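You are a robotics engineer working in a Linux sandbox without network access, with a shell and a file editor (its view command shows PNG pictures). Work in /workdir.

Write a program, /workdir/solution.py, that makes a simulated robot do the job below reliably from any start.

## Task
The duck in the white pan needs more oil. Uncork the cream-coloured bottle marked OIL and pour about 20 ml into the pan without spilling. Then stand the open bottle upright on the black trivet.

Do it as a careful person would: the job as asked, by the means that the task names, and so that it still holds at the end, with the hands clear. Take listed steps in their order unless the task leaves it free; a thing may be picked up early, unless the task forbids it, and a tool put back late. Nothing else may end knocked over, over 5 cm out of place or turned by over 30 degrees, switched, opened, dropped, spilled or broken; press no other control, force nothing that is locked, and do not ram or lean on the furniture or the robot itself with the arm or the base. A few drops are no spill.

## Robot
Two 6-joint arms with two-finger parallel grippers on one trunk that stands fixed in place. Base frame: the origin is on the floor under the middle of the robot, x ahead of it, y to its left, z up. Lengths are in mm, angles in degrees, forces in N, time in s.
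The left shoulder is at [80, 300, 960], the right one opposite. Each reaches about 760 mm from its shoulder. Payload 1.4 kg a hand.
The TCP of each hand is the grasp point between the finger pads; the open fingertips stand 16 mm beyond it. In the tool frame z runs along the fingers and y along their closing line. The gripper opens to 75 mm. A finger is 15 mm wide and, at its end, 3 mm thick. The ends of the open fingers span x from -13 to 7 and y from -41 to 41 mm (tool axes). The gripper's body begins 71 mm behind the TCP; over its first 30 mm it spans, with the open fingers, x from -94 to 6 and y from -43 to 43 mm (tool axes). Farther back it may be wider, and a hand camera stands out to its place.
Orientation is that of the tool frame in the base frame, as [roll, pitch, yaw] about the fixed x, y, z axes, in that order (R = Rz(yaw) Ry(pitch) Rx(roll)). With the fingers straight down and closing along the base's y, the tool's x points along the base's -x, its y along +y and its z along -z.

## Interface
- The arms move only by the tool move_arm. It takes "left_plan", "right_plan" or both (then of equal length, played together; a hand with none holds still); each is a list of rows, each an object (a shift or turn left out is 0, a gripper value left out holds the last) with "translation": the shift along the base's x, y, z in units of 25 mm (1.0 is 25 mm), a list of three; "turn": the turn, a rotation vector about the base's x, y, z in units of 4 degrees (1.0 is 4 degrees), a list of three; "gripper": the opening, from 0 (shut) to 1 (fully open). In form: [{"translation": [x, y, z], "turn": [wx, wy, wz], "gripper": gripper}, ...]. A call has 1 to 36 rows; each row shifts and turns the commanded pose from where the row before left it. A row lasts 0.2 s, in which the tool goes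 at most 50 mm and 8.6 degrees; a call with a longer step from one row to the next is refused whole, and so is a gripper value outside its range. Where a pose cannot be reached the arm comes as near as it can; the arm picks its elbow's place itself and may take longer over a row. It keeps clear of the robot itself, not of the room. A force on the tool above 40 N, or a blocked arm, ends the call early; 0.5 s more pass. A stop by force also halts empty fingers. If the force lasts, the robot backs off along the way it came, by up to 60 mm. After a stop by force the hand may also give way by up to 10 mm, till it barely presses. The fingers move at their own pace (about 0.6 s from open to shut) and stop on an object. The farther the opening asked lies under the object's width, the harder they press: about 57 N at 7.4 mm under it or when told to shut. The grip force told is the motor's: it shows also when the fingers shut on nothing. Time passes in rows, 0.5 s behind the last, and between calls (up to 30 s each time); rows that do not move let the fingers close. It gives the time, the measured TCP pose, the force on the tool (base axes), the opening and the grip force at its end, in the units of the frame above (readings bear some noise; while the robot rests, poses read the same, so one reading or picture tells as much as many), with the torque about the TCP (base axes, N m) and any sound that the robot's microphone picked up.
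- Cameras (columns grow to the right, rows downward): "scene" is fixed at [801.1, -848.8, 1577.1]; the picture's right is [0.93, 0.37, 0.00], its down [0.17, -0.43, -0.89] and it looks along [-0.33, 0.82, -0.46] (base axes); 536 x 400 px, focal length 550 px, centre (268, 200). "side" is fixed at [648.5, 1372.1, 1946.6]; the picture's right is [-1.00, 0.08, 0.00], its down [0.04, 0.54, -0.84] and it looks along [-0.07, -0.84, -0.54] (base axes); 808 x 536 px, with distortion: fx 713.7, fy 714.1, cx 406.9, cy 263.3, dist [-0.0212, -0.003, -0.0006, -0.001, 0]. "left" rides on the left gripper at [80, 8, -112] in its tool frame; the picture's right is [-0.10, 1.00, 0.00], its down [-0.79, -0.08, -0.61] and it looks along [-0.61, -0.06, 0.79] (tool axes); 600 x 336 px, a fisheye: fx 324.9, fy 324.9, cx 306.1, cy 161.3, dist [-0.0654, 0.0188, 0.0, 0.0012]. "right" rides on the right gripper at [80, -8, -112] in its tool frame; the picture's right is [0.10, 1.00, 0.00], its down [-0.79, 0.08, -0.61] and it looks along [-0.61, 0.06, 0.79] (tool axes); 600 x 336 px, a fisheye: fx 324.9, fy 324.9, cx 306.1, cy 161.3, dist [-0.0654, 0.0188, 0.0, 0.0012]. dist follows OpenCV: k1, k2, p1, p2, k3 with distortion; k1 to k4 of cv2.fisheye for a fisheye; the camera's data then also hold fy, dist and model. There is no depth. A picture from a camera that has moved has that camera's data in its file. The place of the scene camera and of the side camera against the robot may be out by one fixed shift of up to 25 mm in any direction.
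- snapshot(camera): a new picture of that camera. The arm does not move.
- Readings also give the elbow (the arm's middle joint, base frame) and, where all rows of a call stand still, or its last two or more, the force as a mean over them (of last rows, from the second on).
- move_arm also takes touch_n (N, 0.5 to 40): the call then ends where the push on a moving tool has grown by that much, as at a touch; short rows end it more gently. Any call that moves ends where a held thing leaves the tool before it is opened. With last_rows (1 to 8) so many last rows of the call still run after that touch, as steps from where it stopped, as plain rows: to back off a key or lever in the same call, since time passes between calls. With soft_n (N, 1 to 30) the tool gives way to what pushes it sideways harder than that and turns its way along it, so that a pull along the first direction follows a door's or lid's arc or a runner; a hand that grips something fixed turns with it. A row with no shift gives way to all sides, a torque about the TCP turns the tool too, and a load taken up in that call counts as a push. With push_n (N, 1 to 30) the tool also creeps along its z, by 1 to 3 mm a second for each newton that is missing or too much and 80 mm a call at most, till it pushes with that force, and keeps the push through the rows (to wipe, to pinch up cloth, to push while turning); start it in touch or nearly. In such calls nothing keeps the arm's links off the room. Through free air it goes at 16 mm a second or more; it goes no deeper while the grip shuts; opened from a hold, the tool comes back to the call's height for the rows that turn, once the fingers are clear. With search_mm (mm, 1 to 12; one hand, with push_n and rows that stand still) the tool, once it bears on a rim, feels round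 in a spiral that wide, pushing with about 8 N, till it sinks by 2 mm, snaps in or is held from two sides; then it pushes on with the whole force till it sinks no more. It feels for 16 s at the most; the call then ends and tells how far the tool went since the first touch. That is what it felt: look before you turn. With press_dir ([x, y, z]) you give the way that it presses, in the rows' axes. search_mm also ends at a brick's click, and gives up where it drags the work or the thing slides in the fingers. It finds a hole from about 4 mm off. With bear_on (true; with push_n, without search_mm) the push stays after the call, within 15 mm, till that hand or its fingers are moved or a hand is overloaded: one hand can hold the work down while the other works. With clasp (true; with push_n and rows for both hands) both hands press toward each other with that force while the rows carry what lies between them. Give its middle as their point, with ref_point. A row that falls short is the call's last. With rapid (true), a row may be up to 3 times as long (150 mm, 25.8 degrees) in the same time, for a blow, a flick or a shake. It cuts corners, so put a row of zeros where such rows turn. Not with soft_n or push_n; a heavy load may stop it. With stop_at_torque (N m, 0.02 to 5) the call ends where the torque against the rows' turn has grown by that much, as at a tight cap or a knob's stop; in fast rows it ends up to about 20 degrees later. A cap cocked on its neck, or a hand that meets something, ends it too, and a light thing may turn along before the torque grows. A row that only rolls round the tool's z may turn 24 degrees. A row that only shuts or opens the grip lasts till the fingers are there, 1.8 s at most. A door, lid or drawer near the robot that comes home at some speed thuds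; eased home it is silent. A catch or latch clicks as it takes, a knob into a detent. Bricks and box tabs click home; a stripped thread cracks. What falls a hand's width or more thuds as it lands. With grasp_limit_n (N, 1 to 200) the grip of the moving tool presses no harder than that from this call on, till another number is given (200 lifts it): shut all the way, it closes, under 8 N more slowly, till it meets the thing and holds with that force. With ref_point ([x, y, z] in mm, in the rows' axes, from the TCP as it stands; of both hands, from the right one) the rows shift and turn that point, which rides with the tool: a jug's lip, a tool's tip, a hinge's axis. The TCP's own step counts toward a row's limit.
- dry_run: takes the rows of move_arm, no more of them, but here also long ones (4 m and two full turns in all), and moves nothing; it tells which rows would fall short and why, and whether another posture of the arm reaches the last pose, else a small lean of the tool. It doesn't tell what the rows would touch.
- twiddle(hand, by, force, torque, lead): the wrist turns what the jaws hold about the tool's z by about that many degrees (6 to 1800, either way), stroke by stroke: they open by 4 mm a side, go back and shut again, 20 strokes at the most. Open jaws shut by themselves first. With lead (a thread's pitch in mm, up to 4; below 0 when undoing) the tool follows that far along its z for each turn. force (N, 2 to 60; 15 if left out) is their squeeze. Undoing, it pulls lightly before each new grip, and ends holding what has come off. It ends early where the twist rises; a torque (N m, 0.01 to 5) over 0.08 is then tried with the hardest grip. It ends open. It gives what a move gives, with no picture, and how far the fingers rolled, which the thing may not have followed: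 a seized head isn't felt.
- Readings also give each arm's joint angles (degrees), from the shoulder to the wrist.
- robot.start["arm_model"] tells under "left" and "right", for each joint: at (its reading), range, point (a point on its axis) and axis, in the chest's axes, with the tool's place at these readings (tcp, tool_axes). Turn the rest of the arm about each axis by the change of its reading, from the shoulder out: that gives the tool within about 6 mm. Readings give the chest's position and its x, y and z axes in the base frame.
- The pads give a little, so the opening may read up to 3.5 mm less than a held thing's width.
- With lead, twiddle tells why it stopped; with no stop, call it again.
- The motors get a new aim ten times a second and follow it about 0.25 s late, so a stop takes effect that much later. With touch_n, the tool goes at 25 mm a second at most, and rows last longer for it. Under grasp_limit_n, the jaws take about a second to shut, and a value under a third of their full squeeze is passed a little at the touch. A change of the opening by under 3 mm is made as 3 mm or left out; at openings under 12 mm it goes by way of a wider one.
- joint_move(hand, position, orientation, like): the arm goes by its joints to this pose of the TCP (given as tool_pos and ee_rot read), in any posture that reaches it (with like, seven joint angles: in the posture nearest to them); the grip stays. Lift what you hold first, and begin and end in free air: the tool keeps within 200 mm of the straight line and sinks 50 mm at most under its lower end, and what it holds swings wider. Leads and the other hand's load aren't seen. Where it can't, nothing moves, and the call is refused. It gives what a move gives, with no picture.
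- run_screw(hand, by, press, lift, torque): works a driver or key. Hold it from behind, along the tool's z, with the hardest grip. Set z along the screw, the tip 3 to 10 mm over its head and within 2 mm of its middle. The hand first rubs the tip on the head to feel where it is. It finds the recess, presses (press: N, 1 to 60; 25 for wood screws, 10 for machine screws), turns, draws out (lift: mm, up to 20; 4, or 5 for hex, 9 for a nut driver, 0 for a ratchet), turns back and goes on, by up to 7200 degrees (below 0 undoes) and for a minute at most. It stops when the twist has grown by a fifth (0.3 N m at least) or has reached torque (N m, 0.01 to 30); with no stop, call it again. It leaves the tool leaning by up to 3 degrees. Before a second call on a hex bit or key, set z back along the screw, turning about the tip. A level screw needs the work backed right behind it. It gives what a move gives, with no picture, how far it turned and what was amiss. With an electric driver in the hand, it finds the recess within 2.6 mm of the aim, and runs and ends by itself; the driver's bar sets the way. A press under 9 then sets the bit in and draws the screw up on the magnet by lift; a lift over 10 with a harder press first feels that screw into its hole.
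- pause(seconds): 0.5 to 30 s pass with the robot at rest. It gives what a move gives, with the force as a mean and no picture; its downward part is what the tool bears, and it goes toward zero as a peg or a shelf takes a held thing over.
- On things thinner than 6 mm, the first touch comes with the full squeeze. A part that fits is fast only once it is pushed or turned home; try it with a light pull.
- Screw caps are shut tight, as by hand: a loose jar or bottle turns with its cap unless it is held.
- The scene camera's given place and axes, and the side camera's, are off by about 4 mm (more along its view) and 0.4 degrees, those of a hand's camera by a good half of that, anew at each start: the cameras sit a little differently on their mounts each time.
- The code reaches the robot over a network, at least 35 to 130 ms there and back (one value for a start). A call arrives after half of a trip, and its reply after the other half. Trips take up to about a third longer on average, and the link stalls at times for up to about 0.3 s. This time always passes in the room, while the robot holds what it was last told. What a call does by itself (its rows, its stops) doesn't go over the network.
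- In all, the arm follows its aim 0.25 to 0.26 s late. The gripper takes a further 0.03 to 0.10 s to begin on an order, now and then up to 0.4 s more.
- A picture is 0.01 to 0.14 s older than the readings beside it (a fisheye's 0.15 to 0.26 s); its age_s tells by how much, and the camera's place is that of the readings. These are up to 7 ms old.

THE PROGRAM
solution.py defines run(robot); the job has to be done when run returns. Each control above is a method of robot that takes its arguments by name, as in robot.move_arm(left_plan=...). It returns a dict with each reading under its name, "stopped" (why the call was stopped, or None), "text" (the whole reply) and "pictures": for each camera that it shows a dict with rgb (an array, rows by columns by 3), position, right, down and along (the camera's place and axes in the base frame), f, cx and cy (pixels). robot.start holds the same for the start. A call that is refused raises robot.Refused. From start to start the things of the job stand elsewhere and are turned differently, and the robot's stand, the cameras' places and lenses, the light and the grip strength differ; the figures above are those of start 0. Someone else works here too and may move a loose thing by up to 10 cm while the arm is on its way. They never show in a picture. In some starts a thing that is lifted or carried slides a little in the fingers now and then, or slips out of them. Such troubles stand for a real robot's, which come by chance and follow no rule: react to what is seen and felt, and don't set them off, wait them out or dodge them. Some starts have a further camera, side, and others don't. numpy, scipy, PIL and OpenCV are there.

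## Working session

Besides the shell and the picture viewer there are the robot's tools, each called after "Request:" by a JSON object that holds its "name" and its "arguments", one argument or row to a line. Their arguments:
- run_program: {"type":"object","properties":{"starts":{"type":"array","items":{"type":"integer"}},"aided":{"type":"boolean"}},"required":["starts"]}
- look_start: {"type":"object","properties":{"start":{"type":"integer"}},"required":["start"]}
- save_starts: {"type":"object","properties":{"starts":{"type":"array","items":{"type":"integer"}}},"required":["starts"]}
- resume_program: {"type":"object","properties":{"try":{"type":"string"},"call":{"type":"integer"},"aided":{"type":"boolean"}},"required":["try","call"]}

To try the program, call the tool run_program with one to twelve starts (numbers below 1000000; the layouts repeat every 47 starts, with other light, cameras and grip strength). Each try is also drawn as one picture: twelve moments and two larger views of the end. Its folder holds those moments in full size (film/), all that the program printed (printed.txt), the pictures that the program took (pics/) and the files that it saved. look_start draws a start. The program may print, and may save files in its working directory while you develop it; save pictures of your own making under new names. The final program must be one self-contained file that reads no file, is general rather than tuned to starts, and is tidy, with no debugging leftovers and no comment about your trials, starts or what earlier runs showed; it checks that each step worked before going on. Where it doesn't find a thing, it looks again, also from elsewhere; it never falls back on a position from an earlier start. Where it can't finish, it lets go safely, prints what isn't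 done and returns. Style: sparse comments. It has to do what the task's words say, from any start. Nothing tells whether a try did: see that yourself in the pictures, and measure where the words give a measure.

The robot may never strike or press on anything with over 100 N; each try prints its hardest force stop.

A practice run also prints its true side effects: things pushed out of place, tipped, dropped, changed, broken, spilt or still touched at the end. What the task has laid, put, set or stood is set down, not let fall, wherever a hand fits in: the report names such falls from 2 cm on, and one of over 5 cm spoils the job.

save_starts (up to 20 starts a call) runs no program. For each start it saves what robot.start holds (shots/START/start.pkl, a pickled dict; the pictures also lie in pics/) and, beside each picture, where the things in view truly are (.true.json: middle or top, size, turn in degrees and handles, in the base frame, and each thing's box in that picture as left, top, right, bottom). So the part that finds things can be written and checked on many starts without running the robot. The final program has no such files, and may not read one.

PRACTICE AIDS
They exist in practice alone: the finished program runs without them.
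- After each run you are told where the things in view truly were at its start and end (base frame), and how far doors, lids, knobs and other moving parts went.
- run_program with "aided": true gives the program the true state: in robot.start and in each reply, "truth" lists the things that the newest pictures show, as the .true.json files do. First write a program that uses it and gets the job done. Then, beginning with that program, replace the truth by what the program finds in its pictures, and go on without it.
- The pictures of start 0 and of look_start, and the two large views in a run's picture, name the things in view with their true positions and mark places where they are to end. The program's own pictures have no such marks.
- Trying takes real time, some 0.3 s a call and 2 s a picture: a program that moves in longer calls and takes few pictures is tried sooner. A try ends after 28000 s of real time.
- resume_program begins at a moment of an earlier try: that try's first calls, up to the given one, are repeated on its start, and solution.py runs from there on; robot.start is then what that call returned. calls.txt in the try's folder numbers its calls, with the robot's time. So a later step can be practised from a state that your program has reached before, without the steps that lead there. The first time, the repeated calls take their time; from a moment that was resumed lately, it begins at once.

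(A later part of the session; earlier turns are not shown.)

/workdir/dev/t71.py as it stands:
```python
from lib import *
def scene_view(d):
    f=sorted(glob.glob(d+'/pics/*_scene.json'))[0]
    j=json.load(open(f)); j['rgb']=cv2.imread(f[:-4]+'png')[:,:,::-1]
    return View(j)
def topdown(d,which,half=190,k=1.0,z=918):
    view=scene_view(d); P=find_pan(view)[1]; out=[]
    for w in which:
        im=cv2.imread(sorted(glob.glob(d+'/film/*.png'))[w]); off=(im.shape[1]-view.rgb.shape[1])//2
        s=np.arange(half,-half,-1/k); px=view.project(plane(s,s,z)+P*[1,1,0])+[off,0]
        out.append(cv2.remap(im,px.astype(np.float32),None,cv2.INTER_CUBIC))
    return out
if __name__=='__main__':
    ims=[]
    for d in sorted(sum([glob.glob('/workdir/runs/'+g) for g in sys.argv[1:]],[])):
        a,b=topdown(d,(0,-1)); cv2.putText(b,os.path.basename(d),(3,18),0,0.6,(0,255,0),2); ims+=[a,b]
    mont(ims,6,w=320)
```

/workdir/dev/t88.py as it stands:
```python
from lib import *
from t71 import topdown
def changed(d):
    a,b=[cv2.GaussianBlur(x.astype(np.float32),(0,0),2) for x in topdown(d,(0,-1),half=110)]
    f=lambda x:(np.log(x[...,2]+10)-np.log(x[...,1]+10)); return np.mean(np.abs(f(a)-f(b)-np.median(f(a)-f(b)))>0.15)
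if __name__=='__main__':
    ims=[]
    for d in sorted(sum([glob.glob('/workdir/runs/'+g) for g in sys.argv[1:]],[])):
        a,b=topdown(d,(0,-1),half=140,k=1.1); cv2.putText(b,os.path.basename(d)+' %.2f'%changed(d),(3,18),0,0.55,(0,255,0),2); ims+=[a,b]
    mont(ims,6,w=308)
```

Request:
{"name": "run_program", "arguments": {
  "starts": [1200,1201,1202,1203,1204,1205,1206,1207,1208,1209,1210,1211]
}}

```text
start 1200: the program ran to its end; ended at 211 s after 337 calls; force stops 0; side effects: none; picture: runs/110_start1200/film.png
truly, at the start (base frame, mm): oil bottle middle [422.0, -93.0, 976.0], turned 178.0 degrees; shallow casserole pan middle [770.0, -10.0, 934.0], turned -90.0 degrees; trivet top [409.0, 249.0, 918.0], turned -106.0 degrees; trivet middle [409.0, 249.0, 909.0], turned -106.0 degrees; hob power key middle [624.0, 110.0, 905.0], slid to -0.0 (shut 0.0, open 2.0); cork stopper middle [422.0, -93.0, 1055.0], turned 178.0 degrees; minus key middle [624.0, 65.0, 905.0], slid to -0.0 (shut 0.0, open 2.0); slotted turner middle [758.0, 317.0, 916.0], turned -2.0 degrees; plus key middle [624.0, 25.0, 905.0], slid to -0.0 (shut 0.0, open 2.0); top drawer unit drawer middle [640.0, 450.0, 777.0], slid to 0.0 (shut 0.0, open 635.0)
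truly, at the end (base frame, mm): oil bottle middle [412.0, 244.0, 994.0], turned -122.0 degrees; shallow casserole pan middle [770.0, -10.0, 934.0], turned -90.0 degrees; trivet top [409.0, 249.0, 918.0], turned -107.0 degrees; trivet middle [409.0, 249.0, 909.0], turned -107.0 degrees; cork stopper middle [430.0, 454.0, 913.0], turned 22.0 degrees; hob power key middle [624.0, 110.0, 905.0], slid to -0.0 (shut 0.0, open 2.0); minus key middle [624.0, 65.0, 905.0], slid to -0.0 (shut 0.0, open 2.0); plus key middle [624.0, 25.0, 905.0], slid to -0.0 (shut 0.0, open 2.0); duck piece middle [668.0, 54.0, 924.0], turned -90.0 degrees; duck piece middle [698.0, 93.0, 924.0], turned -90.0 degrees; left zone key middle [624.0, -40.0, 905.0], slid to -0.0 (shut 0.0, open 2.0); duck piece middle [691.0, 56.0, 920.0], turned -90.0 degrees; duck piece middle [706.0, 66.0, 920.0], turned -90.0 degrees; duck piece middle [685.0, -7.0, 919.0], turned -90.0 degrees; duck piece middle [665.0, -36.0, 921.0], turned -90.0 degrees; duck piece middle [729.0, 102.0, 925.0], turned -90.0 degrees
truly, parts that move: hob power key slides from 0 (shut) to 2 (open) mm: -0 at the start, -0 to -0 on the way, -0 at the end; minus key slides from 0 (shut) to 2 (open) mm: -0 at the start, -0 to -0 on the way, -0 at the end; plus key slides from 0 (shut) to 2 (open) mm: -0 at the start, -0 to -0 on the way, -0 at the end; top drawer unit drawer slides from 0 (shut) to 635 (open) mm: 0 at the start, 0 to 0 on the way, 0 at the end; right zone key slides from 0 (shut) to 2 (open) mm: -0 at the start, -0 to -0 on the way, -0 at the end; middle zone key slides from 0 (shut) to 2 (open) mm: -0 at the start, -0 to -0 on the way, -0 at the end; left zone key slides from 0 (shut) to 2 (open) mm: -0 at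 the start, -0 to -0 on the way, -0 at the end

start 1201: the program ran to its end; ended at 161 s after 235 calls; force stops 0; side effects: none; picture: runs/110_start1201/film.png
truly, at the start (base frame, mm): oil bottle middle [416.0, -114.0, 976.0], turned -34.0 degrees; shallow casserole pan middle [770.0, -60.0, 934.0], turned -90.0 degrees; trivet top [461.0, 170.0, 918.0], turned 85.0 degrees; trivet middle [461.0, 170.0, 909.0], turned 85.0 degrees; cork stopper middle [416.0, -114.0, 1055.0], turned -34.0 degrees; hob power key middle [624.0, 60.0, 905.0], slid to -0.0 (shut 0.0, open 2.0); top drawer unit drawer middle [640.0, 400.0, 777.0], slid to 0.0 (shut 0.0, open 635.0); slotted turner middle [758.0, 267.0, 916.0], turned -2.0 degrees; steel mixing bowl middle [715.0, 450.0, 950.0], turned -90.0 degrees; minus key middle [624.0, 15.0, 905.0], slid to -0.0 (shut 0.0, open 2.0)
truly, at the end (base frame, mm): oil bottle middle [473.0, 166.0, 994.0], turned -41.0 degrees; shallow casserole pan middle [770.0, -60.0, 934.0], turned -90.0 degrees; trivet top [461.0, 170.0, 918.0], turned 85.0 degrees; trivet middle [461.0, 170.0, 909.0], turned 85.0 degrees; cork stopper middle [479.0, 374.0, 913.0], turned 98.0 degrees; hob power key middle [624.0, 60.0, 905.0], slid to -0.0 (shut 0.0, open 2.0); minus key middle [624.0, 15.0, 905.0], slid to -0.0 (shut 0.0, open 2.0); plus key middle [624.0, -25.0, 905.0], slid to -0.0 (shut 0.0, open 2.0); duck piece middle [668.0, 4.0, 924.0], turned -90.0 degrees; duck piece middle [698.0, 43.0, 924.0], turned -90.0 degrees; left zone key middle [624.0, -90.0, 905.0], slid to -0.0 (shut 0.0, open 2.0); duck piece middle [691.0, 6.0, 920.0], turned -90.0 degrees; duck piece middle [706.0, 16.0, 920.0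], turned -90.0 degrees; duck piece middle [685.0, -57.0, 919.0], turned -90.0 degrees; duck piece middle [665.0, -86.0, 921.0], turned -90.0 degrees; duck piece middle [729.0, 52.0, 925.0], turned -90.0 degrees
truly, parts that move: hob power key slides from 0 (shut) to 2 (open) mm: -0 at the start, -0 to -0 on the way, -0 at the end; top drawer unit drawer slides from 0 (shut) to 635 (open) mm: 0 at the start, 0 to 0 on the way, 0 at the end; minus key slides from 0 (shut) to 2 (open) mm: -0 at the start, -0 to -0 on the way, -0 at the end; right zone key slides from 0 (shut) to 2 (open) mm: -0 at the start, -0 to -0 on the way, -0 at the end; middle zone key slides from 0 (shut) to 2 (open) mm: -0 at the start, -0 to -0 on the way, -0 at the end; left zone key slides from 0 (shut) to 2 (open) mm: -0 at the start, -0 to -0 on the way, -0 at the end; plus key slides from 0 (shut) to 2 (open) mm: -0 at the start, -0 to -0 on the way, -0 at the end

start 1202: the program ran to its end; ended at 197 s after 291 calls; force stops 0; side effects: none; picture: runs/110_start1202/film.png
truly, at the start (base frame, mm): oil bottle middle [528.0, -40.0, 976.0], turned 3.0 degrees; shallow casserole pan middle [770.0, -60.0, 934.0], turned -90.0 degrees; trivet top [457.0, 184.0, 918.0], turned 73.0 degrees; trivet middle [457.0, 184.0, 909.0], turned 73.0 degrees; cork stopper middle [528.0, -40.0, 1055.0], turned 3.0 degrees; hob power key middle [624.0, 60.0, 905.0], slid to -0.0 (shut 0.0, open 2.0); top drawer unit drawer middle [640.0, 400.0, 777.0], slid to 0.0 (shut 0.0, open 635.0); slotted turner middle [758.0, 267.0, 916.0], turned -2.0 degrees; steel mixing bowl middle [715.0, 450.0, 950.0], turned -90.0 degrees; minus key middle [624.0, 15.0, 905.0],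 slid to -0.0 (shut 0.0, open 2.0)
truly, at the end (base frame, mm): oil bottle middle [466.0, 191.0, 994.0], turned 47.0 degrees; shallow casserole pan middle [770.0, -60.0, 934.0], turned -90.0 degrees; trivet top [457.0, 184.0, 918.0], turned 73.0 degrees; trivet middle [457.0, 184.0, 909.0], turned 73.0 degrees; cork stopper middle [488.0, 389.0, 913.0], turned -169.0 degrees; hob power key middle [624.0, 60.0, 905.0], slid to -0.0 (shut 0.0, open 2.0); minus key middle [624.0, 15.0, 905.0], slid to -0.0 (shut 0.0, open 2.0); plus key middle [624.0, -25.0, 905.0], slid to -0.0 (shut 0.0, open 2.0); duck piece middle [668.0, 4.0, 924.0], turned -90.0 degrees; duck piece middle [698.0, 43.0, 924.0], turned -91.0 degrees; duck piece middle [691.0, 6.0, 920.0], turned -90.0 degrees; duck piece middle [706.0, 16.0, 920.0], turned -90.0 degrees; duck piece middle [729.0, 52.0, 925.0], turned -90.0 degrees; duck piece middle [685.0, -57.0, 919.0], turned -90.0 degrees; duck piece middle [665.0, -86.0, 921.0], turned -90.0 degrees; slotted turner middle [758.0, 267.0, 916.0], turned -2.0 degrees
truly, parts that move: hob power key slides from 0 (shut) to 2 (open) mm: -0 at the start, -0 to -0 on the way, -0 at the end; top drawer unit drawer slides from 0 (shut) to 635 (open) mm: 0 at the start, 0 to 0 on the way, 0 at the end; minus key slides from 0 (shut) to 2 (open) mm: -0 at the start, -0 to -0 on the way, -0 at the end; middle zone key slides from 0 (shut) to 2 (open) mm: -0 at the start, -0 to -0 on the way, -0 at the end; left zone key slides from 0 (shut) to 2 (open) mm: -0 at the start, -0 to -0 on the way, -0 at the end; right zone key slides from 0 (shut) to 2 (open) mm: -0 at the start, -0 to -0 on the way, -0 at the end; plus key slides from 0 (shut) to 2 (open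) mm: -0 at the start, -0 to -0 on the way, -0 at the end

start 1203: the program ran to its end; ended at 203 s after 282 calls; force stops 0; side effects: none; picture: runs/110_start1203/film.png
truly, at the start (base frame, mm): oil bottle middle [455.0, 108.0, 976.0], turned 43.0 degrees; shallow casserole pan middle [770.0, -10.0, 934.0], turned -90.0 degrees; trivet top [438.0, 283.0, 918.0], turned -148.0 degrees; trivet middle [438.0, 283.0, 909.0], turned -148.0 degrees; cork stopper middle [455.0, 108.0, 1055.0], turned 43.0 degrees; hob power key middle [624.0, 110.0, 905.0], slid to -0.0 (shut 0.0, open 2.0); minus key middle [624.0, 65.0, 905.0], slid to -0.0 (shut 0.0, open 2.0); slotted turner middle [758.0, 317.0, 916.0], turned -2.0 degrees; plus key middle [624.0, 25.0, 905.0], slid to -0.0 (shut 0.0, open 2.0)
truly, at the end (base frame, mm): oil bottle middle [408.0, 268.0, 994.0], turned 59.0 degrees; shallow casserole pan middle [770.0, -10.0, 934.0], turned -90.0 degrees; trivet top [438.0, 283.0, 918.0], turned -148.0 degrees; trivet middle [438.0, 283.0, 909.0], turned -148.0 degrees; hob power key middle [624.0, 110.0, 905.0], slid to -0.0 (shut 0.0, open 2.0); cork stopper middle [448.0, 497.0, 913.0], turned -154.0 degrees; minus key middle [624.0, 65.0, 905.0], slid to -0.0 (shut 0.0, open 2.0); plus key middle [624.0, 25.0, 905.0], slid to -0.0 (shut 0.0, open 2.0); duck piece middle [668.0, 54.0, 924.0], turned -90.0 degrees; duck piece middle [698.0, 93.0, 924.0], turned -91.0 degrees; duck piece middle [691.0, 56.0, 920.0], turned -90.0 degrees; duck piece middle [706.0, 66.0, 920.0], turned -90.0 degrees; slotted turner middle [758.0, 317.0, 916.0], turned -2.0 degrees; duck piece middle [729.0, 102.0, 925.0], turned -90.0 degrees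; duck piece middle [685.0, -7.0, 919.0], turned -90.0 degrees; duck piece middle [665.0, -36.0, 921.0], turned -90.0 degrees
truly, parts that move: hob power key slides from 0 (shut) to 2 (open) mm: -0 at the start, -0 to -0 on the way, -0 at the end; minus key slides from 0 (shut) to 2 (open) mm: -0 at the start, -0 to -0 on the way, -0 at the end; plus key slides from 0 (shut) to 2 (open) mm: -0 at the start, -0 to -0 on the way, -0 at the end; left zone key slides from 0 (shut) to 2 (open) mm: -0 at the start, -0 to -0 on the way, -0 at the end; middle zone key slides from 0 (shut) to 2 (open) mm: -0 at the start, -0 to -0 on the way, -0 at the end; right zone key slides from 0 (shut) to 2 (open) mm: -0 at the start, -0 to -0 on the way, -0 at the end; top drawer unit drawer slides from 0 (shut) to 635 (open) mm: 0 at the start, 0 to 0 on the way, 0 at the end

start 1204: the program ran to its end; ended at 190 s after 299 calls; force stops 0; side effects: none; picture: runs/110_start1204/film.png
truly, at the start (base frame, mm): oil bottle middle [566.0, -47.0, 976.0], turned -76.0 degrees; shallow casserole pan middle [770.0, -10.0, 934.0], turned -90.0 degrees; trivet top [419.0, 148.0, 918.0], turned -72.0 degrees; trivet middle [419.0, 148.0, 909.0], turned -72.0 degrees; hob power key middle [624.0, 110.0, 905.0], slid to -0.0 (shut 0.0, open 2.0); minus key middle [624.0, 65.0, 905.0], slid to -0.0 (shut 0.0, open 2.0); cork stopper middle [566.0, -47.0, 1055.0], turned -76.0 degrees; slotted turner middle [758.0, 317.0, 916.0], turned -2.0 degrees; plus key middle [624.0, 25.0, 905.0], slid to -0.0 (shut 0.0, open 2.0); top drawer unit drawer middle [640.0, 450.0, 777.0], slid to 0.0 (shut 0.0, open 635.0)
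truly, at the end (base frame, mm): oil bottle middle [415.0, 152.0, 994.0], turned -35.0 degrees; shallow casserole pan middle [770.0, -10.0, 934.0], turned -90.0 degrees; trivet top [419.0, 148.0, 918.0], turned -72.0 degrees; trivet middle [419.0, 148.0, 909.0], turned -72.0 degrees; cork stopper middle [428.0, 352.0, 913.0], turned 100.0 degrees; minus key middle [624.0, 65.0, 905.0], slid to -0.0 (shut 0.0, open 2.0); hob power key middle [624.0, 110.0, 905.0], slid to -0.0 (shut 0.0, open 2.0); plus key middle [624.0, 25.0, 905.0], slid to -0.0 (shut 0.0, open 2.0); left zone key middle [624.0, -40.0, 905.0], slid to -0.0 (shut 0.0, open 2.0); duck piece middle [668.0, 54.0, 924.0], turned -90.0 degrees; middle zone key middle [624.0, -95.0, 905.0], slid to -0.0 (shut 0.0, open 2.0); duck piece middle [665.0, -35.0, 923.0], turned -79.0 degrees; duck piece middle [691.0, 56.0, 920.0], turned -90.0 degrees; duck piece middle [698.0, 93.0, 924.0], turned -91.0 degrees; duck piece middle [693.0, -34.0, 929.0], turned -83.0 degrees; duck piece middle [706.0, 66.0, 920.0], turned -90.0 degrees
truly, parts that move: hob power key slides from 0 (shut) to 2 (open) mm: -0 at the start, -0 to -0 on the way, -0 at the end; minus key slides from 0 (shut) to 2 (open) mm: -0 at the start, -0 to -0 on the way, -0 at the end; plus key slides from 0 (shut) to 2 (open) mm: -0 at the start, -0 to -0 on the way, -0 at the end; top drawer unit drawer slides from 0 (shut) to 635 (open) mm: 0 at the start, 0 to 0 on the way, 0 at the end; middle zone key slides from 0 (shut) to 2 (open) mm: -0 at the start, -0 to -0 on the way, -0 at the end; right zone key slides from 0 (shut) to 2 (open) mm: -0 at the start, -0 to -0 on the way, -0 at the end; left zone key slides from 0 (shut) to 2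 (open) mm: -0 at the start, -0 to -0 on the way, -0 at the end

start 1205: the program ran to its end; ended at 174 s after 267 calls; force stops 0; side effects: none; picture: runs/110_start1205/film.png
truly, at the start (base frame, mm): oil bottle middle [386.0, -197.0, 976.0], turned 5.0 degrees; shallow casserole pan middle [770.0, -160.0, 934.0], turned -90.0 degrees; trivet top [421.0, 18.0, 918.0], turned -134.0 degrees; cork stopper middle [386.0, -197.0, 1055.0], turned 5.0 degrees; trivet middle [421.0, 18.0, 909.0], turned -134.0 degrees; top drawer unit drawer middle [640.0, 300.0, 777.0], slid to 0.0 (shut 0.0, open 635.0); steel mixing bowl middle [715.0, 350.0, 950.0], turned -90.0 degrees; right zone key middle [624.0, -300.0, 905.0], slid to -0.0 (shut 0.0, open 2.0)
truly, at the end (base frame, mm): oil bottle middle [417.0, 15.0, 994.0], turned 41.0 degrees; shallow casserole pan middle [770.0, -160.0, 934.0], turned -90.0 degrees; trivet top [421.0, 18.0, 918.0], turned -134.0 degrees; trivet middle [421.0, 18.0, 909.0], turned -134.0 degrees; cork stopper middle [439.0, 213.0, 913.0], turned 166.0 degrees; hob power key middle [624.0, -40.0, 905.0], slid to -0.0 (shut 0.0, open 2.0); minus key middle [624.0, -85.0, 905.0], slid to -0.0 (shut 0.0, open 2.0); plus key middle [624.0, -125.0, 905.0], slid to -0.0 (shut 0.0, open 2.0); duck piece middle [668.0, -96.0, 924.0], turned -90.0 degrees; left zone key middle [624.0, -190.0, 905.0], slid to -0.0 (shut 0.0, open 2.0); duck piece middle [691.0, -94.0, 920.0], turned -90.0 degrees; duck piece middle [665.0, -186.0, 921.0], turned -90.0 degrees; duck piece middle [685.0, -157.0, 919.0], turned -90.0 degrees; middle zone key middle [624.0, -245.0, 905.0], slid to -0.0 (shut 0.0, open 2.0); duck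 piece middle [706.0, -84.0, 920.0], turned -90.0 degrees; duck piece middle [729.0, -48.0, 925.0], turned -90.0 degrees
truly, parts that move: top drawer unit drawer slides from 0 (shut) to 635 (open) mm: 0 at the start, 0 to 0 on the way, 0 at the end; right zone key slides from 0 (shut) to 2 (open) mm: -0 at the start, -0 to -0 on the way, -0 at the end; middle zone key slides from 0 (shut) to 2 (open) mm: -0 at the start, -0 to -0 on the way, -0 at the end; left zone key slides from 0 (shut) to 2 (open) mm: -0 at the start, -0 to -0 on the way, -0 at the end; plus key slides from 0 (shut) to 2 (open) mm: -0 at the start, -0 to -0 on the way, -0 at the end; minus key slides from 0 (shut) to 2 (open) mm: -0 at the start, -0 to -0 on the way, -0 at the end; hob power key slides from 0 (shut) to 2 (open) mm: -0 at the start, -0 to -0 on the way, -0 at the end

start 1206: the program ran to its end; ended at 219 s after 369 calls; force stops 0; side effects: none; picture: runs/110_start1206/film.png
truly, at the start (base frame, mm): oil bottle middle [501.0, -173.0, 976.0], turned 82.0 degrees; shallow casserole pan middle [820.0, -210.0, 934.0], turned -90.0 degrees; trivet top [472.0, -9.0, 918.0], turned 147.0 degrees; cork stopper middle [501.0, -173.0, 1055.0], turned 82.0 degrees; trivet middle [472.0, -9.0, 909.0], turned 147.0 degrees; middle zone key middle [674.0, -295.0, 905.0], slid to -0.0 (shut 0.0, open 2.0); right zone key middle [674.0, -350.0, 905.0], slid to -0.0 (shut 0.0, open 2.0); left zone key middle [674.0, -240.0, 905.0], slid to -0.0 (shut 0.0, open 2.0); plus key middle [674.0, -175.0, 905.0], slid to -0.0 (shut 0.0, open 2.0); top drawer unit drawer middle [690.0, 250.0, 777.0], slid to 0.0 (shut 0.0, open 635.0); minus key middle [674.0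, -135.0, 905.0], slid to -0.0 (shut 0.0, open 2.0); duck piece middle [715.0, -236.0, 921.0], turned -90.0 degrees; hob power key middle [674.0, -90.0, 905.0], slid to -0.0 (shut 0.0, open 2.0); duck piece middle [730.0, -290.0, 921.0], turned -90.0 degrees; top pan drawer unit pan drawer middle [689.0, -450.0, 776.0], slid to 0.0 (shut 0.0, open 635.0); duck piece middle [735.0, -207.0, 919.0], turned -90.0 degrees
truly, at the end (base frame, mm): oil bottle middle [468.0, -14.0, 994.0], turned 128.0 degrees; shallow casserole pan middle [820.0, -210.0, 934.0], turned -90.0 degrees; trivet top [472.0, -9.0, 918.0], turned 147.0 degrees; trivet middle [472.0, -9.0, 909.0], turned 147.0 degrees; cork stopper middle [479.0, 193.0, 913.0], turned -104.0 degrees; hob power key middle [674.0, -90.0, 905.0], slid to -0.0 (shut 0.0, open 2.0); minus key middle [674.0, -135.0, 905.0], slid to -0.0 (shut 0.0, open 2.0); plus key middle [674.0, -175.0, 905.0], slid to -0.0 (shut 0.0, open 2.0); duck piece middle [718.0, -146.0, 924.0], turned -90.0 degrees; left zone key middle [674.0, -240.0, 905.0], slid to -0.0 (shut 0.0, open 2.0); duck piece middle [741.0, -144.0, 920.0], turned -90.0 degrees; duck piece middle [748.0, -107.0, 924.0], turned -91.0 degrees; duck piece middle [715.0, -236.0, 921.0], turned -90.0 degrees; duck piece middle [735.0, -207.0, 919.0], turned -90.0 degrees; middle zone key middle [674.0, -295.0, 905.0], slid to -0.0 (shut 0.0, open 2.0); duck piece middle [756.0, -134.0, 920.0], turned -90.0 degrees
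truly, parts that move: middle zone key slides from 0 (shut) to 2 (open) mm: -0 at the start, -0 to -0 on the way, -0 at the end; right zone key slides from 0 (shut) to 2 (open) mm: -0 at the start, -0 to -0 on the way, -0 at the end; left zone key slides from 0 (shut) to 2 (open) mm: -0 at the start, -0 to -0 on the way, -0 at the end; plus key slides from 0 (shut) to 2 (open) mm: -0 at the start, -0 to -0 on the way, -0 at the end; top drawer unit drawer slides from 0 (shut) to 635 (open) mm: 0 at the start, 0 to 0 on the way, 0 at the end; minus key slides from 0 (shut) to 2 (open) mm: -0 at the start, -0 to -0 on the way, -0 at the end; hob power key slides from 0 (shut) to 2 (open) mm: -0 at the start, -0 to -0 on the way, -0 at the end; top pan drawer unit pan drawer slides from 0 (shut) to 635 (open) mm: 0 at the start, 0 to 0 on the way, 0 at the end

start 1207: the program ran to its end; ended at 328 s after 504 calls; force stops 0; side effects: none; picture: runs/110_start1207/film.png
truly, at the start (base frame, mm): oil bottle middle [437.0, -170.0, 976.0], turned -99.0 degrees; shallow casserole pan middle [770.0, -160.0, 934.0], turned -90.0 degrees; trivet top [459.0, 35.0, 918.0], turned 96.0 degrees; trivet middle [459.0, 35.0, 909.0], turned 96.0 degrees; cork stopper middle [437.0, -170.0, 1055.0], turned -99.0 degrees; top drawer unit drawer middle [640.0, 300.0, 777.0], slid to 0.0 (shut 0.0, open 635.0); steel mixing bowl middle [715.0, 350.0, 950.0], turned -90.0 degrees; right zone key middle [624.0, -300.0, 905.0], slid to -0.0 (shut 0.0, open 2.0); middle zone key middle [624.0, -245.0, 905.0], slid to -0.0 (shut 0.0, open 2.0)
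truly, at the end (base frame, mm): oil bottle middle [467.0, 37.0, 994.0], turned -49.0 degrees; shallow casserole pan middle [770.0, -160.0, 934.0], turned -90.0 degrees; trivet top [459.0, 35.0, 918.0], turned 97.0 degrees; trivet middle [459.0, 35.0, 909.0], turned 97.0 degrees; cork stopper middle [480.0, 240.0, 913.0], turned 83.0 degrees; hob power key middle [624.0, -40.0, 905.0], slid to -0.0 (shut 0.0, open 2.0); minus key middle [624.0, -85.0, 905.0], slid to -0.0 (shut 0.0, open 2.0); plus key middle [624.0, -125.0, 905.0], slid to -0.0 (shut 0.0, open 2.0); duck piece middle [668.0, -96.0, 924.0], turned -90.0 degrees; left zone key middle [624.0, -190.0, 905.0], slid to -0.0 (shut 0.0, open 2.0); duck piece middle [691.0, -94.0, 920.0], turned -89.0 degrees; duck piece middle [665.0, -186.0, 921.0], turned -90.0 degrees; duck piece middle [685.0, -157.0, 919.0], turned -90.0 degrees; middle zone key middle [624.0, -245.0, 905.0], slid to -0.0 (shut 0.0, open 2.0); duck piece middle [706.0, -84.0, 920.0], turned -90.0 degrees; duck piece middle [729.0, -48.0, 925.0], turned -90.0 degrees
truly, parts that move: top drawer unit drawer slides from 0 (shut) to 635 (open) mm: 0 at the start, 0 to 0 on the way, 0 at the end; right zone key slides from 0 (shut) to 2 (open) mm: -0 at the start, -0 to -0 on the way, -0 at the end; middle zone key slides from 0 (shut) to 2 (open) mm: -0 at the start, -0 to -0 on the way, -0 at the end; left zone key slides from 0 (shut) to 2 (open) mm: -0 at the start, -0 to -0 on the way, -0 at the end; plus key slides from 0 (shut) to 2 (open) mm: -0 at the start, -0 to -0 on the way, -0 at the end; minus key slides from 0 (shut) to 2 (open) mm: -0 at the start, -0 to -0 on the way, -0 at the end; hob power key slides from 0 (shut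) to 2 (open) mm: -0 at the start, -0 to -0 on the way, -0 at the end

start 1208: the program ran to its end; ended at 180 s after 291 calls; force stops 0; side effects: none; picture: runs/110_start1208/film.png
truly, at the start (base frame, mm): oil bottle middle [429.0, -200.0, 976.0], turned 85.0 degrees; shallow casserole pan middle [820.0, -210.0, 934.0], turned -90.0 degrees; trivet top [490.0, -19.0, 918.0], turned 127.0 degrees; cork stopper middle [429.0, -200.0, 1055.0], turned 85.0 degrees; trivet middle [490.0, -19.0, 909.0], turned 127.0 degrees; middle zone key middle [674.0, -295.0, 905.0], slid to -0.0 (shut 0.0, open 2.0); right zone key middle [674.0, -350.0, 905.0], slid to -0.0 (shut 0.0, open 2.0); left zone key middle [674.0, -240.0, 905.0], slid to -0.0 (shut 0.0, open 2.0); plus key middle [674.0, -175.0, 905.0], slid to -0.0 (shut 0.0, open 2.0); top drawer unit drawer middle [690.0, 250.0, 777.0], slid to 0.0 (shut 0.0, open 635.0); minus key middle [674.0, -135.0, 905.0], slid to -0.0 (shut 0.0, open 2.0); duck piece middle [715.0, -236.0, 921.0], turned -90.0 degrees; top pan drawer unit pan drawer middle [689.0, -450.0, 776.0], slid to 0.0 (shut 0.0, open 635.0); duck piece middle [730.0, -290.0, 921.0], turned -90.0 degrees; hob power key middle [674.0, -90.0, 905.0], slid to -0.0 (shut 0.0, open 2.0); duck piece middle [735.0, -207.0, 919.0], turned -90.0 degrees
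truly, at the end (base frame, mm): oil bottle middle [488.0, -7.0, 994.0], turned 124.0 degrees; shallow casserole pan middle [820.0, -210.0, 934.0], turned -90.0 degrees; trivet top [490.0, -19.0, 918.0], turned 127.0 degrees; trivet middle [490.0, -19.0, 909.0], turned 127.0 degrees; cork stopper middle [494.0, 179.0, 913.0], turned -103.0 degrees; hob power key middle [674.0, -90.0, 905.0], slid to -0.0 (shut 0.0, open 2.0); minus key middle [674.0, -135.0, 905.0], slid to -0.0 (shut 0.0, open 2.0); plus key middle [674.0, -175.0, 905.0], slid to -0.0 (shut 0.0, open 2.0); duck piece middle [718.0, -146.0, 924.0], turned -90.0 degrees; left zone key middle [674.0, -240.0, 905.0], slid to -0.0 (shut 0.0, open 2.0); duck piece middle [741.0, -144.0, 920.0], turned -90.0 degrees; duck piece middle [715.0, -236.0, 921.0], turned -90.0 degrees; duck piece middle [735.0, -207.0, 919.0], turned -90.0 degrees; duck piece middle [756.0, -134.0, 920.0], turned -90.0 degrees; middle zone key middle [674.0, -295.0, 905.0], slid to -0.0 (shut 0.0, open 2.0); duck piece middle [779.0, -98.0, 925.0], turned -90.0 degrees
truly, parts that move: middle zone key slides from 0 (shut) to 2 (open) mm: -0 at the start, -0 to -0 on the way, -0 at the end; right zone key slides from 0 (shut) to 2 (open) mm: -0 at the start, -0 to -0 on the way, -0 at the end; left zone key slides from 0 (shut) to 2 (open) mm: -0 at the start, -0 to -0 on the way, -0 at the end; plus key slides from 0 (shut) to 2 (open) mm: -0 at the start, -0 to -0 on the way, -0 at the end; top drawer unit drawer slides from 0 (shut) to 635 (open) mm: 0 at the start, 0 to 0 on the way, 0 at the end; minus key slides from 0 (shut) to 2 (open) mm: -0 at the start, -0 to -0 on the way, -0 at the end; top pan drawer unit pan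 drawer slides from 0 (shut) to 635 (open) mm: 0 at the start, 0 to 0 on the way, 0 at the end; hob power key slides from 0 (shut) to 2 (open) mm: -0 at the start, -0 to -0 on the way, -0 at the end

start 1209: the program ran to its end; ended at 200 s after 327 calls; force stops 0; side effects: none; picture: runs/110_start1209/film.png
truly, at the start (base frame, mm): oil bottle middle [393.0, -119.0, 976.0], turned 109.0 degrees; shallow casserole pan middle [770.0, -60.0, 934.0], turned -90.0 degrees; trivet top [419.0, 214.0, 918.0], turned -81.0 degrees; trivet middle [419.0, 214.0, 909.0], turned -81.0 degrees; cork stopper middle [393.0, -119.0, 1055.0], turned 109.0 degrees; hob power key middle [624.0, 60.0, 905.0], slid to -0.0 (shut 0.0, open 2.0); top drawer unit drawer middle [640.0, 400.0, 777.0], slid to 0.0 (shut 0.0, open 635.0); slotted turner middle [758.0, 267.0, 916.0], turned -2.0 degrees; minus key middle [624.0, 15.0, 905.0], slid to -0.0 (shut 0.0, open 2.0); steel mixing bowl middle [715.0, 450.0, 950.0], turned -90.0 degrees
truly, at the end (base frame, mm): oil bottle middle [414.0, 220.0, 994.0], turned 146.0 degrees; shallow casserole pan middle [770.0, -60.0, 934.0], turned -90.0 degrees; trivet top [419.0, 214.0, 918.0], turned -81.0 degrees; trivet middle [419.0, 214.0, 909.0], turned -81.0 degrees; cork stopper middle [419.0, 419.0, 913.0], turned -72.0 degrees; hob power key middle [624.0, 60.0, 905.0], slid to -0.0 (shut 0.0, open 2.0); minus key middle [624.0, 15.0, 905.0], slid to -0.0 (shut 0.0, open 2.0); plus key middle [624.0, -25.0, 905.0], slid to -0.0 (shut 0.0, open 2.0); duck piece middle [668.0, 4.0, 924.0], turned -90.0 degrees; duck piece middle [698.0, 43.0, 924.0], turned -91.0 degrees; duck piece middle [691.0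, 6.0, 920.0], turned -90.0 degrees; left zone key middle [624.0, -90.0, 905.0], slid to -0.0 (shut 0.0, open 2.0); duck piece middle [706.0, 16.0, 920.0], turned -90.0 degrees; duck piece middle [685.0, -57.0, 919.0], turned -90.0 degrees; duck piece middle [729.0, 52.0, 925.0], turned -90.0 degrees; duck piece middle [665.0, -86.0, 921.0], turned -90.0 degrees
truly, parts that move: hob power key slides from 0 (shut) to 2 (open) mm: -0 at the start, -0 to -0 on the way, -0 at the end; top drawer unit drawer slides from 0 (shut) to 635 (open) mm: 0 at the start, 0 to 0 on the way, 0 at the end; minus key slides from 0 (shut) to 2 (open) mm: -0 at the start, -0 to -0 on the way, -0 at the end; right zone key slides from 0 (shut) to 2 (open) mm: -0 at the start, -0 to -0 on the way, -0 at the end; middle zone key slides from 0 (shut) to 2 (open) mm: -0 at the start, -0 to -0 on the way, -0 at the end; left zone key slides from 0 (shut) to 2 (open) mm: -0 at the start, -0 to -0 on the way, -0 at the end; plus key slides from 0 (shut) to 2 (open) mm: -0 at the start, -0 to -0 on the way, -0 at the end

start 1210: the program ran to its end; ended at 268 s after 376 calls; force stops 0; side effects: none; picture: runs/110_start1210/film.png
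truly, at the start (base frame, mm): oil bottle middle [408.0, -40.0, 976.0], turned -123.0 degrees; shallow casserole pan middle [770.0, -60.0, 934.0], turned -90.0 degrees; trivet top [445.0, 139.0, 918.0], turned 101.0 degrees; trivet middle [445.0, 139.0, 909.0], turned 101.0 degrees; cork stopper middle [408.0, -40.0, 1055.0], turned -123.0 degrees; hob power key middle [624.0, 60.0, 905.0], slid to -0.0 (shut 0.0, open 2.0); top drawer unit drawer middle [640.0, 400.0, 777.0], slid to 0.0 (shut 0.0, open 635.0); slotted turner middle [758.0, 267.0, 916.0], turned -2.0 degrees; minus key middle [624.0, 15.0, 905.0], slid to -0.0 (shut 0.0, open 2.0); steel mixing bowl middle [715.0, 450.0, 950.0], turned -90.0 degrees
truly, at the end (base frame, mm): oil bottle middle [459.0, 140.0, 994.0], turned -130.0 degrees; shallow casserole pan middle [770.0, -60.0, 934.0], turned -90.0 degrees; trivet top [445.0, 139.0, 918.0], turned 101.0 degrees; trivet middle [445.0, 139.0, 909.0], turned 101.0 degrees; cork stopper middle [469.0, 350.0, 913.0], turned 8.0 degrees; hob power key middle [624.0, 60.0, 905.0], slid to -0.0 (shut 0.0, open 2.0); minus key middle [624.0, 15.0, 905.0], slid to -0.0 (shut 0.0, open 2.0); plus key middle [624.0, -25.0, 905.0], slid to -0.0 (shut 0.0, open 2.0); duck piece middle [668.0, 4.0, 924.0], turned -90.0 degrees; left zone key middle [624.0, -90.0, 905.0], slid to -0.0 (shut 0.0, open 2.0); duck piece middle [698.0, 43.0, 924.0], turned -90.0 degrees; duck piece middle [691.0, 6.0, 920.0], turned -90.0 degrees; duck piece middle [665.0, -86.0, 921.0], turned -90.0 degrees; duck piece middle [685.0, -57.0, 919.0], turned -90.0 degrees; duck piece middle [706.0, 16.0, 920.0], turned -90.0 degrees; middle zone key middle [624.0, -145.0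, 905.0], slid to -0.0 (shut 0.0, open 2.0)
truly, parts that move: hob power key slides from 0 (shut) to 2 (open) mm: -0 at the start, -0 to -0 on the way, -0 at the end; top drawer unit drawer slides from 0 (shut) to 635 (open) mm: 0 at the start, 0 to 0 on the way, 0 at the end; minus key slides from 0 (shut) to 2 (open) mm: -0 at the start, -0 to -0 on the way, -0 at the end; middle zone key slides from 0 (shut) to 2 (open) mm: -0 at the start, -0 to -0 on the way, -0 at the end; left zone key slides from 0 (shut) to 2 (open) mm: -0 at the start, -0 to -0 on the way, -0 at the end; right zone key slides from 0 (shut) to 2 (open) mm: -0 at the start, -0 to -0 on the way, -0 at the end; plus key slides from 0 (shut) to 2 (open) mm: -0 at the start, -0 to -0 on the way, -0 at the end

start 1211: the program ran to its end; ended at 196 s after 315 calls; force stops 0; side effects: none; picture: runs/110_start1211/film.png
truly, at the start (base frame, mm): oil bottle middle [426.0, -131.0, 976.0], turned 23.0 degrees; shallow casserole pan middle [770.0, -60.0, 934.0], turned -90.0 degrees; trivet top [450.0, 193.0, 918.0], turned 164.0 degrees; trivet middle [450.0, 193.0, 909.0], turned 164.0 degrees; cork stopper middle [426.0, -131.0, 1055.0], turned 23.0 degrees; top drawer unit drawer middle [640.0, 400.0, 777.0], slid to 0.0 (shut 0.0, open 635.0); slotted turner middle [758.0, 267.0, 916.0], turned -2.0 degrees; steel mixing bowl middle [715.0, 450.0, 950.0], turned -90.0 degrees; minus key middle [624.0, 15.0, 905.0], slid to -0.0 (shut 0.0, open 2.0)
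truly, at the end (base frame, mm): oil bottle middle [453.0, 186.0, 994.0], turned 52.0 degrees; shallow casserole pan middle [770.0, -60.0, 934.0], turned -90.0 degrees; trivet top [450.0, 193.0, 918.0], turned 164.0 degrees; trivet middle [450.0, 193.0, 909.0], turned 164.0 degrees; cork stopper middle [459.0, 396.0, 913.0], turned -167.0 degrees; hob power key middle [624.0, 60.0, 905.0], slid to -0.0 (shut 0.0, open 2.0); minus key middle [624.0, 15.0, 905.0], slid to -0.0 (shut 0.0, open 2.0); plus key middle [624.0, -25.0, 905.0], slid to -0.0 (shut 0.0, open 2.0); duck piece middle [668.0, 4.0, 924.0], turned -90.0 degrees; duck piece middle [698.0, 43.0, 924.0], turned -94.0 degrees; duck piece middle [691.0, 6.0, 920.0], turned -90.0 degrees; left zone key middle [624.0, -90.0, 905.0], slid to -0.0 (shut 0.0, open 2.0); duck piece middle [704.0, 19.0, 920.0], turned -87.0 degrees; duck piece middle [729.0, 52.0, 925.0], turned -91.0 degrees; duck piece middle [704.0, -41.0, 926.0], turned -93.0 degrees; duck piece middle [693.0, -60.0, 922.0], turned 141.0 degrees
truly, parts that move: top drawer unit drawer slides from 0 (shut) to 635 (open) mm: 0 at the start, 0 to 0 on the way, 0 at the end; minus key slides from 0 (shut) to 2 (open) mm: -0 at the start, -0 to -0 on the way, -0 at the end; right zone key slides from 0 (shut) to 2 (open) mm: -0 at the start, -0 to -0 on the way, -0 at the end; middle zone key slides from 0 (shut) to 2 (open) mm: -0 at the start, -0 to -0 on the way, -0 at the end; left zone key slides from 0 (shut) to 2 (open) mm: -0 at the start, -0 to -0 on the way, -0 at the end; plus key slides from 0 (shut) to 2 (open) mm: -0 at the start, -0 to -0 on the way, -0 at the end; hob power key slides from 0 (shut) to 2 (open) mm: -0 at the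 start, -0 to -0 on the way, -0 at the end
```

```bash
cd /workdir/dev; python t88.py '110*'; cp v.png v_t88.png; python t76.py '110*'; cp v.png v_t76.png; ls ../runs | grep '^110'
```

```text
pours 12 blobs 19
110_start1200
110_start1201
110_start1202
110_start1203
110_start1204
110_start1205
110_start1206
110_start1207
110_start1208
110_start1209
110_start1210
110_start1211
```

View /workdir/dev/v_t88.png

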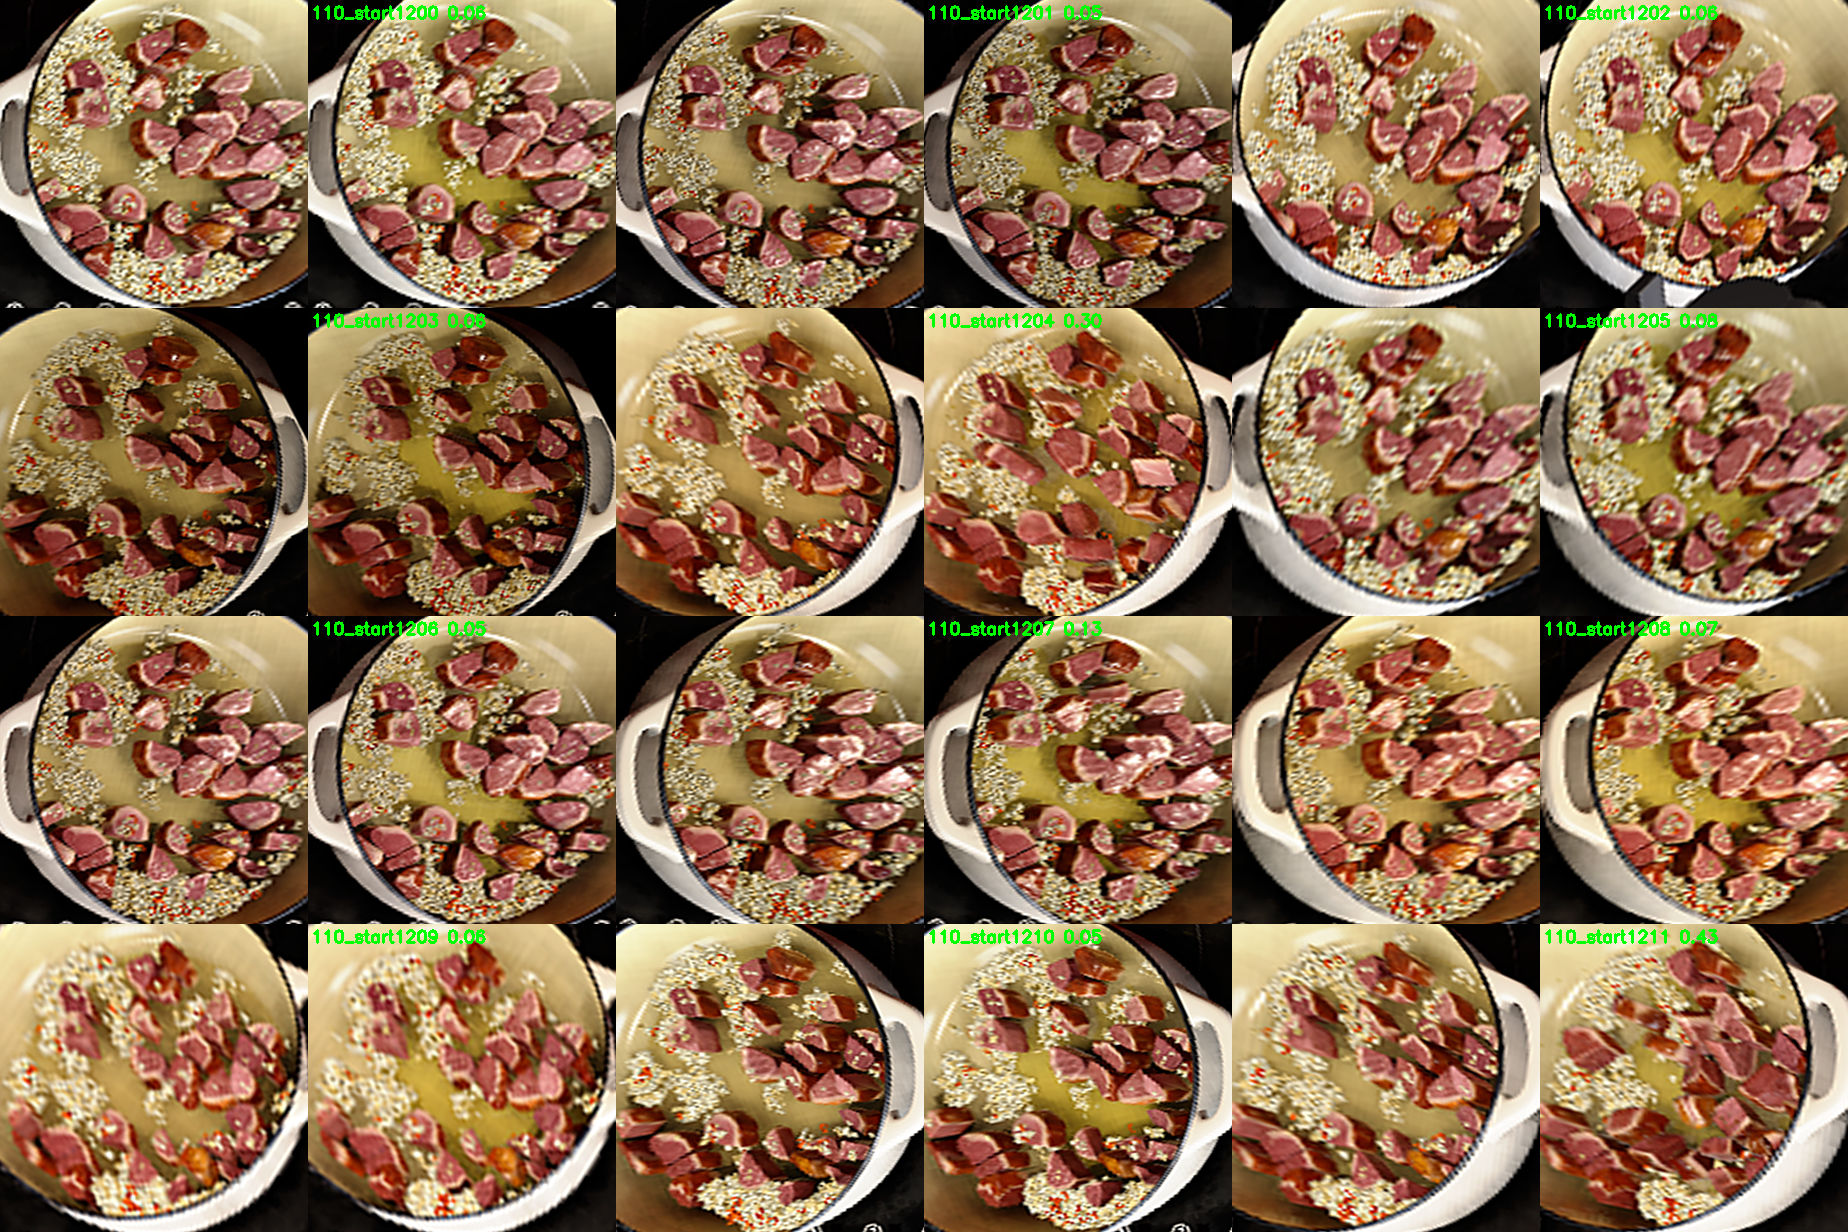

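View /workdir/dev/v_t76.png

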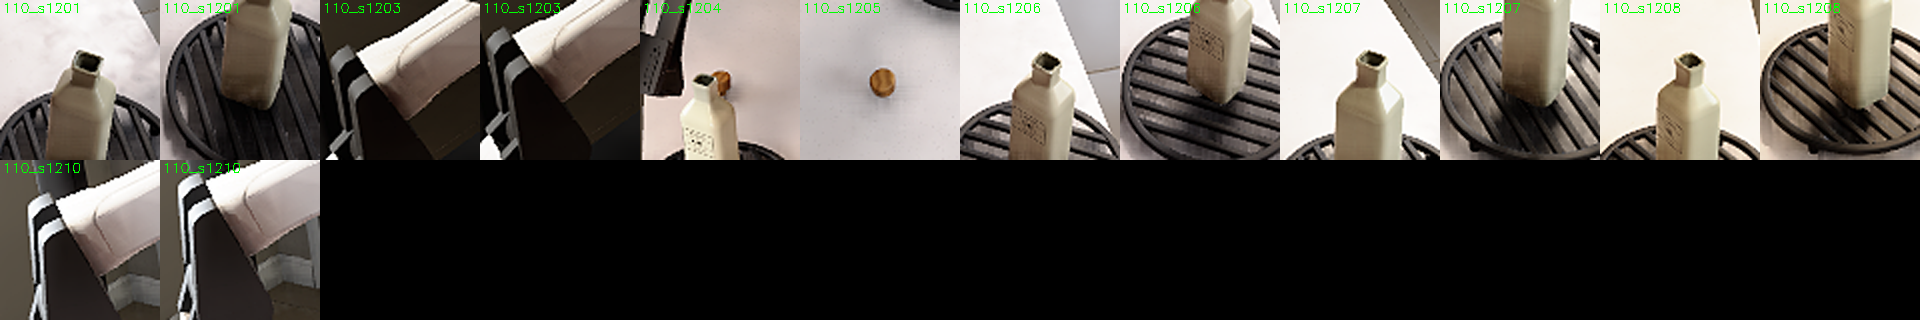

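```bash
cd /workdir; ls runs/110_start1207 runs/110_start1207/film; for s in 1200 1207 1210; do echo == $s; wc -l runs/110_start$s/calls.txt; cat runs/110_start$s/printed.txt | head; done; wc -l runs/110_start12*/calls.txt
```

```text
runs/110_start1207:
calls.txt
film
film.png
pics
printed.txt
solution.py

runs/110_start1207/film:
00_0s.png
01_19s.png
02_45s.png
03_70s.png
04_89s.png
05_110s.png
06_127s.png
07_155s.png
08_179s.png
09_223s.png
10_276s.png
11_328s.png
== 1200
337 runs/110_start1200/calls.txt
== 1207
504 runs/110_start1207/calls.txt
== 1210
376 runs/110_start1210/calls.txt
  337 runs/110_start1200/calls.txt
  235 runs/110_start1201/calls.txt
  291 runs/110_start1202/calls.txt
  282 runs/110_start1203/calls.txt
  299 runs/110_start1204/calls.txt
  267 runs/110_start1205/calls.txt
  369 runs/110_start1206/calls.txt
  504 runs/110_start1207/calls.txt
  291 runs/110_start1208/calls.txt
  327 runs/110_start1209/calls.txt
  376 runs/110_start1210/calls.txt
  315 runs/110_start1211/calls.txt
 3893 total
```

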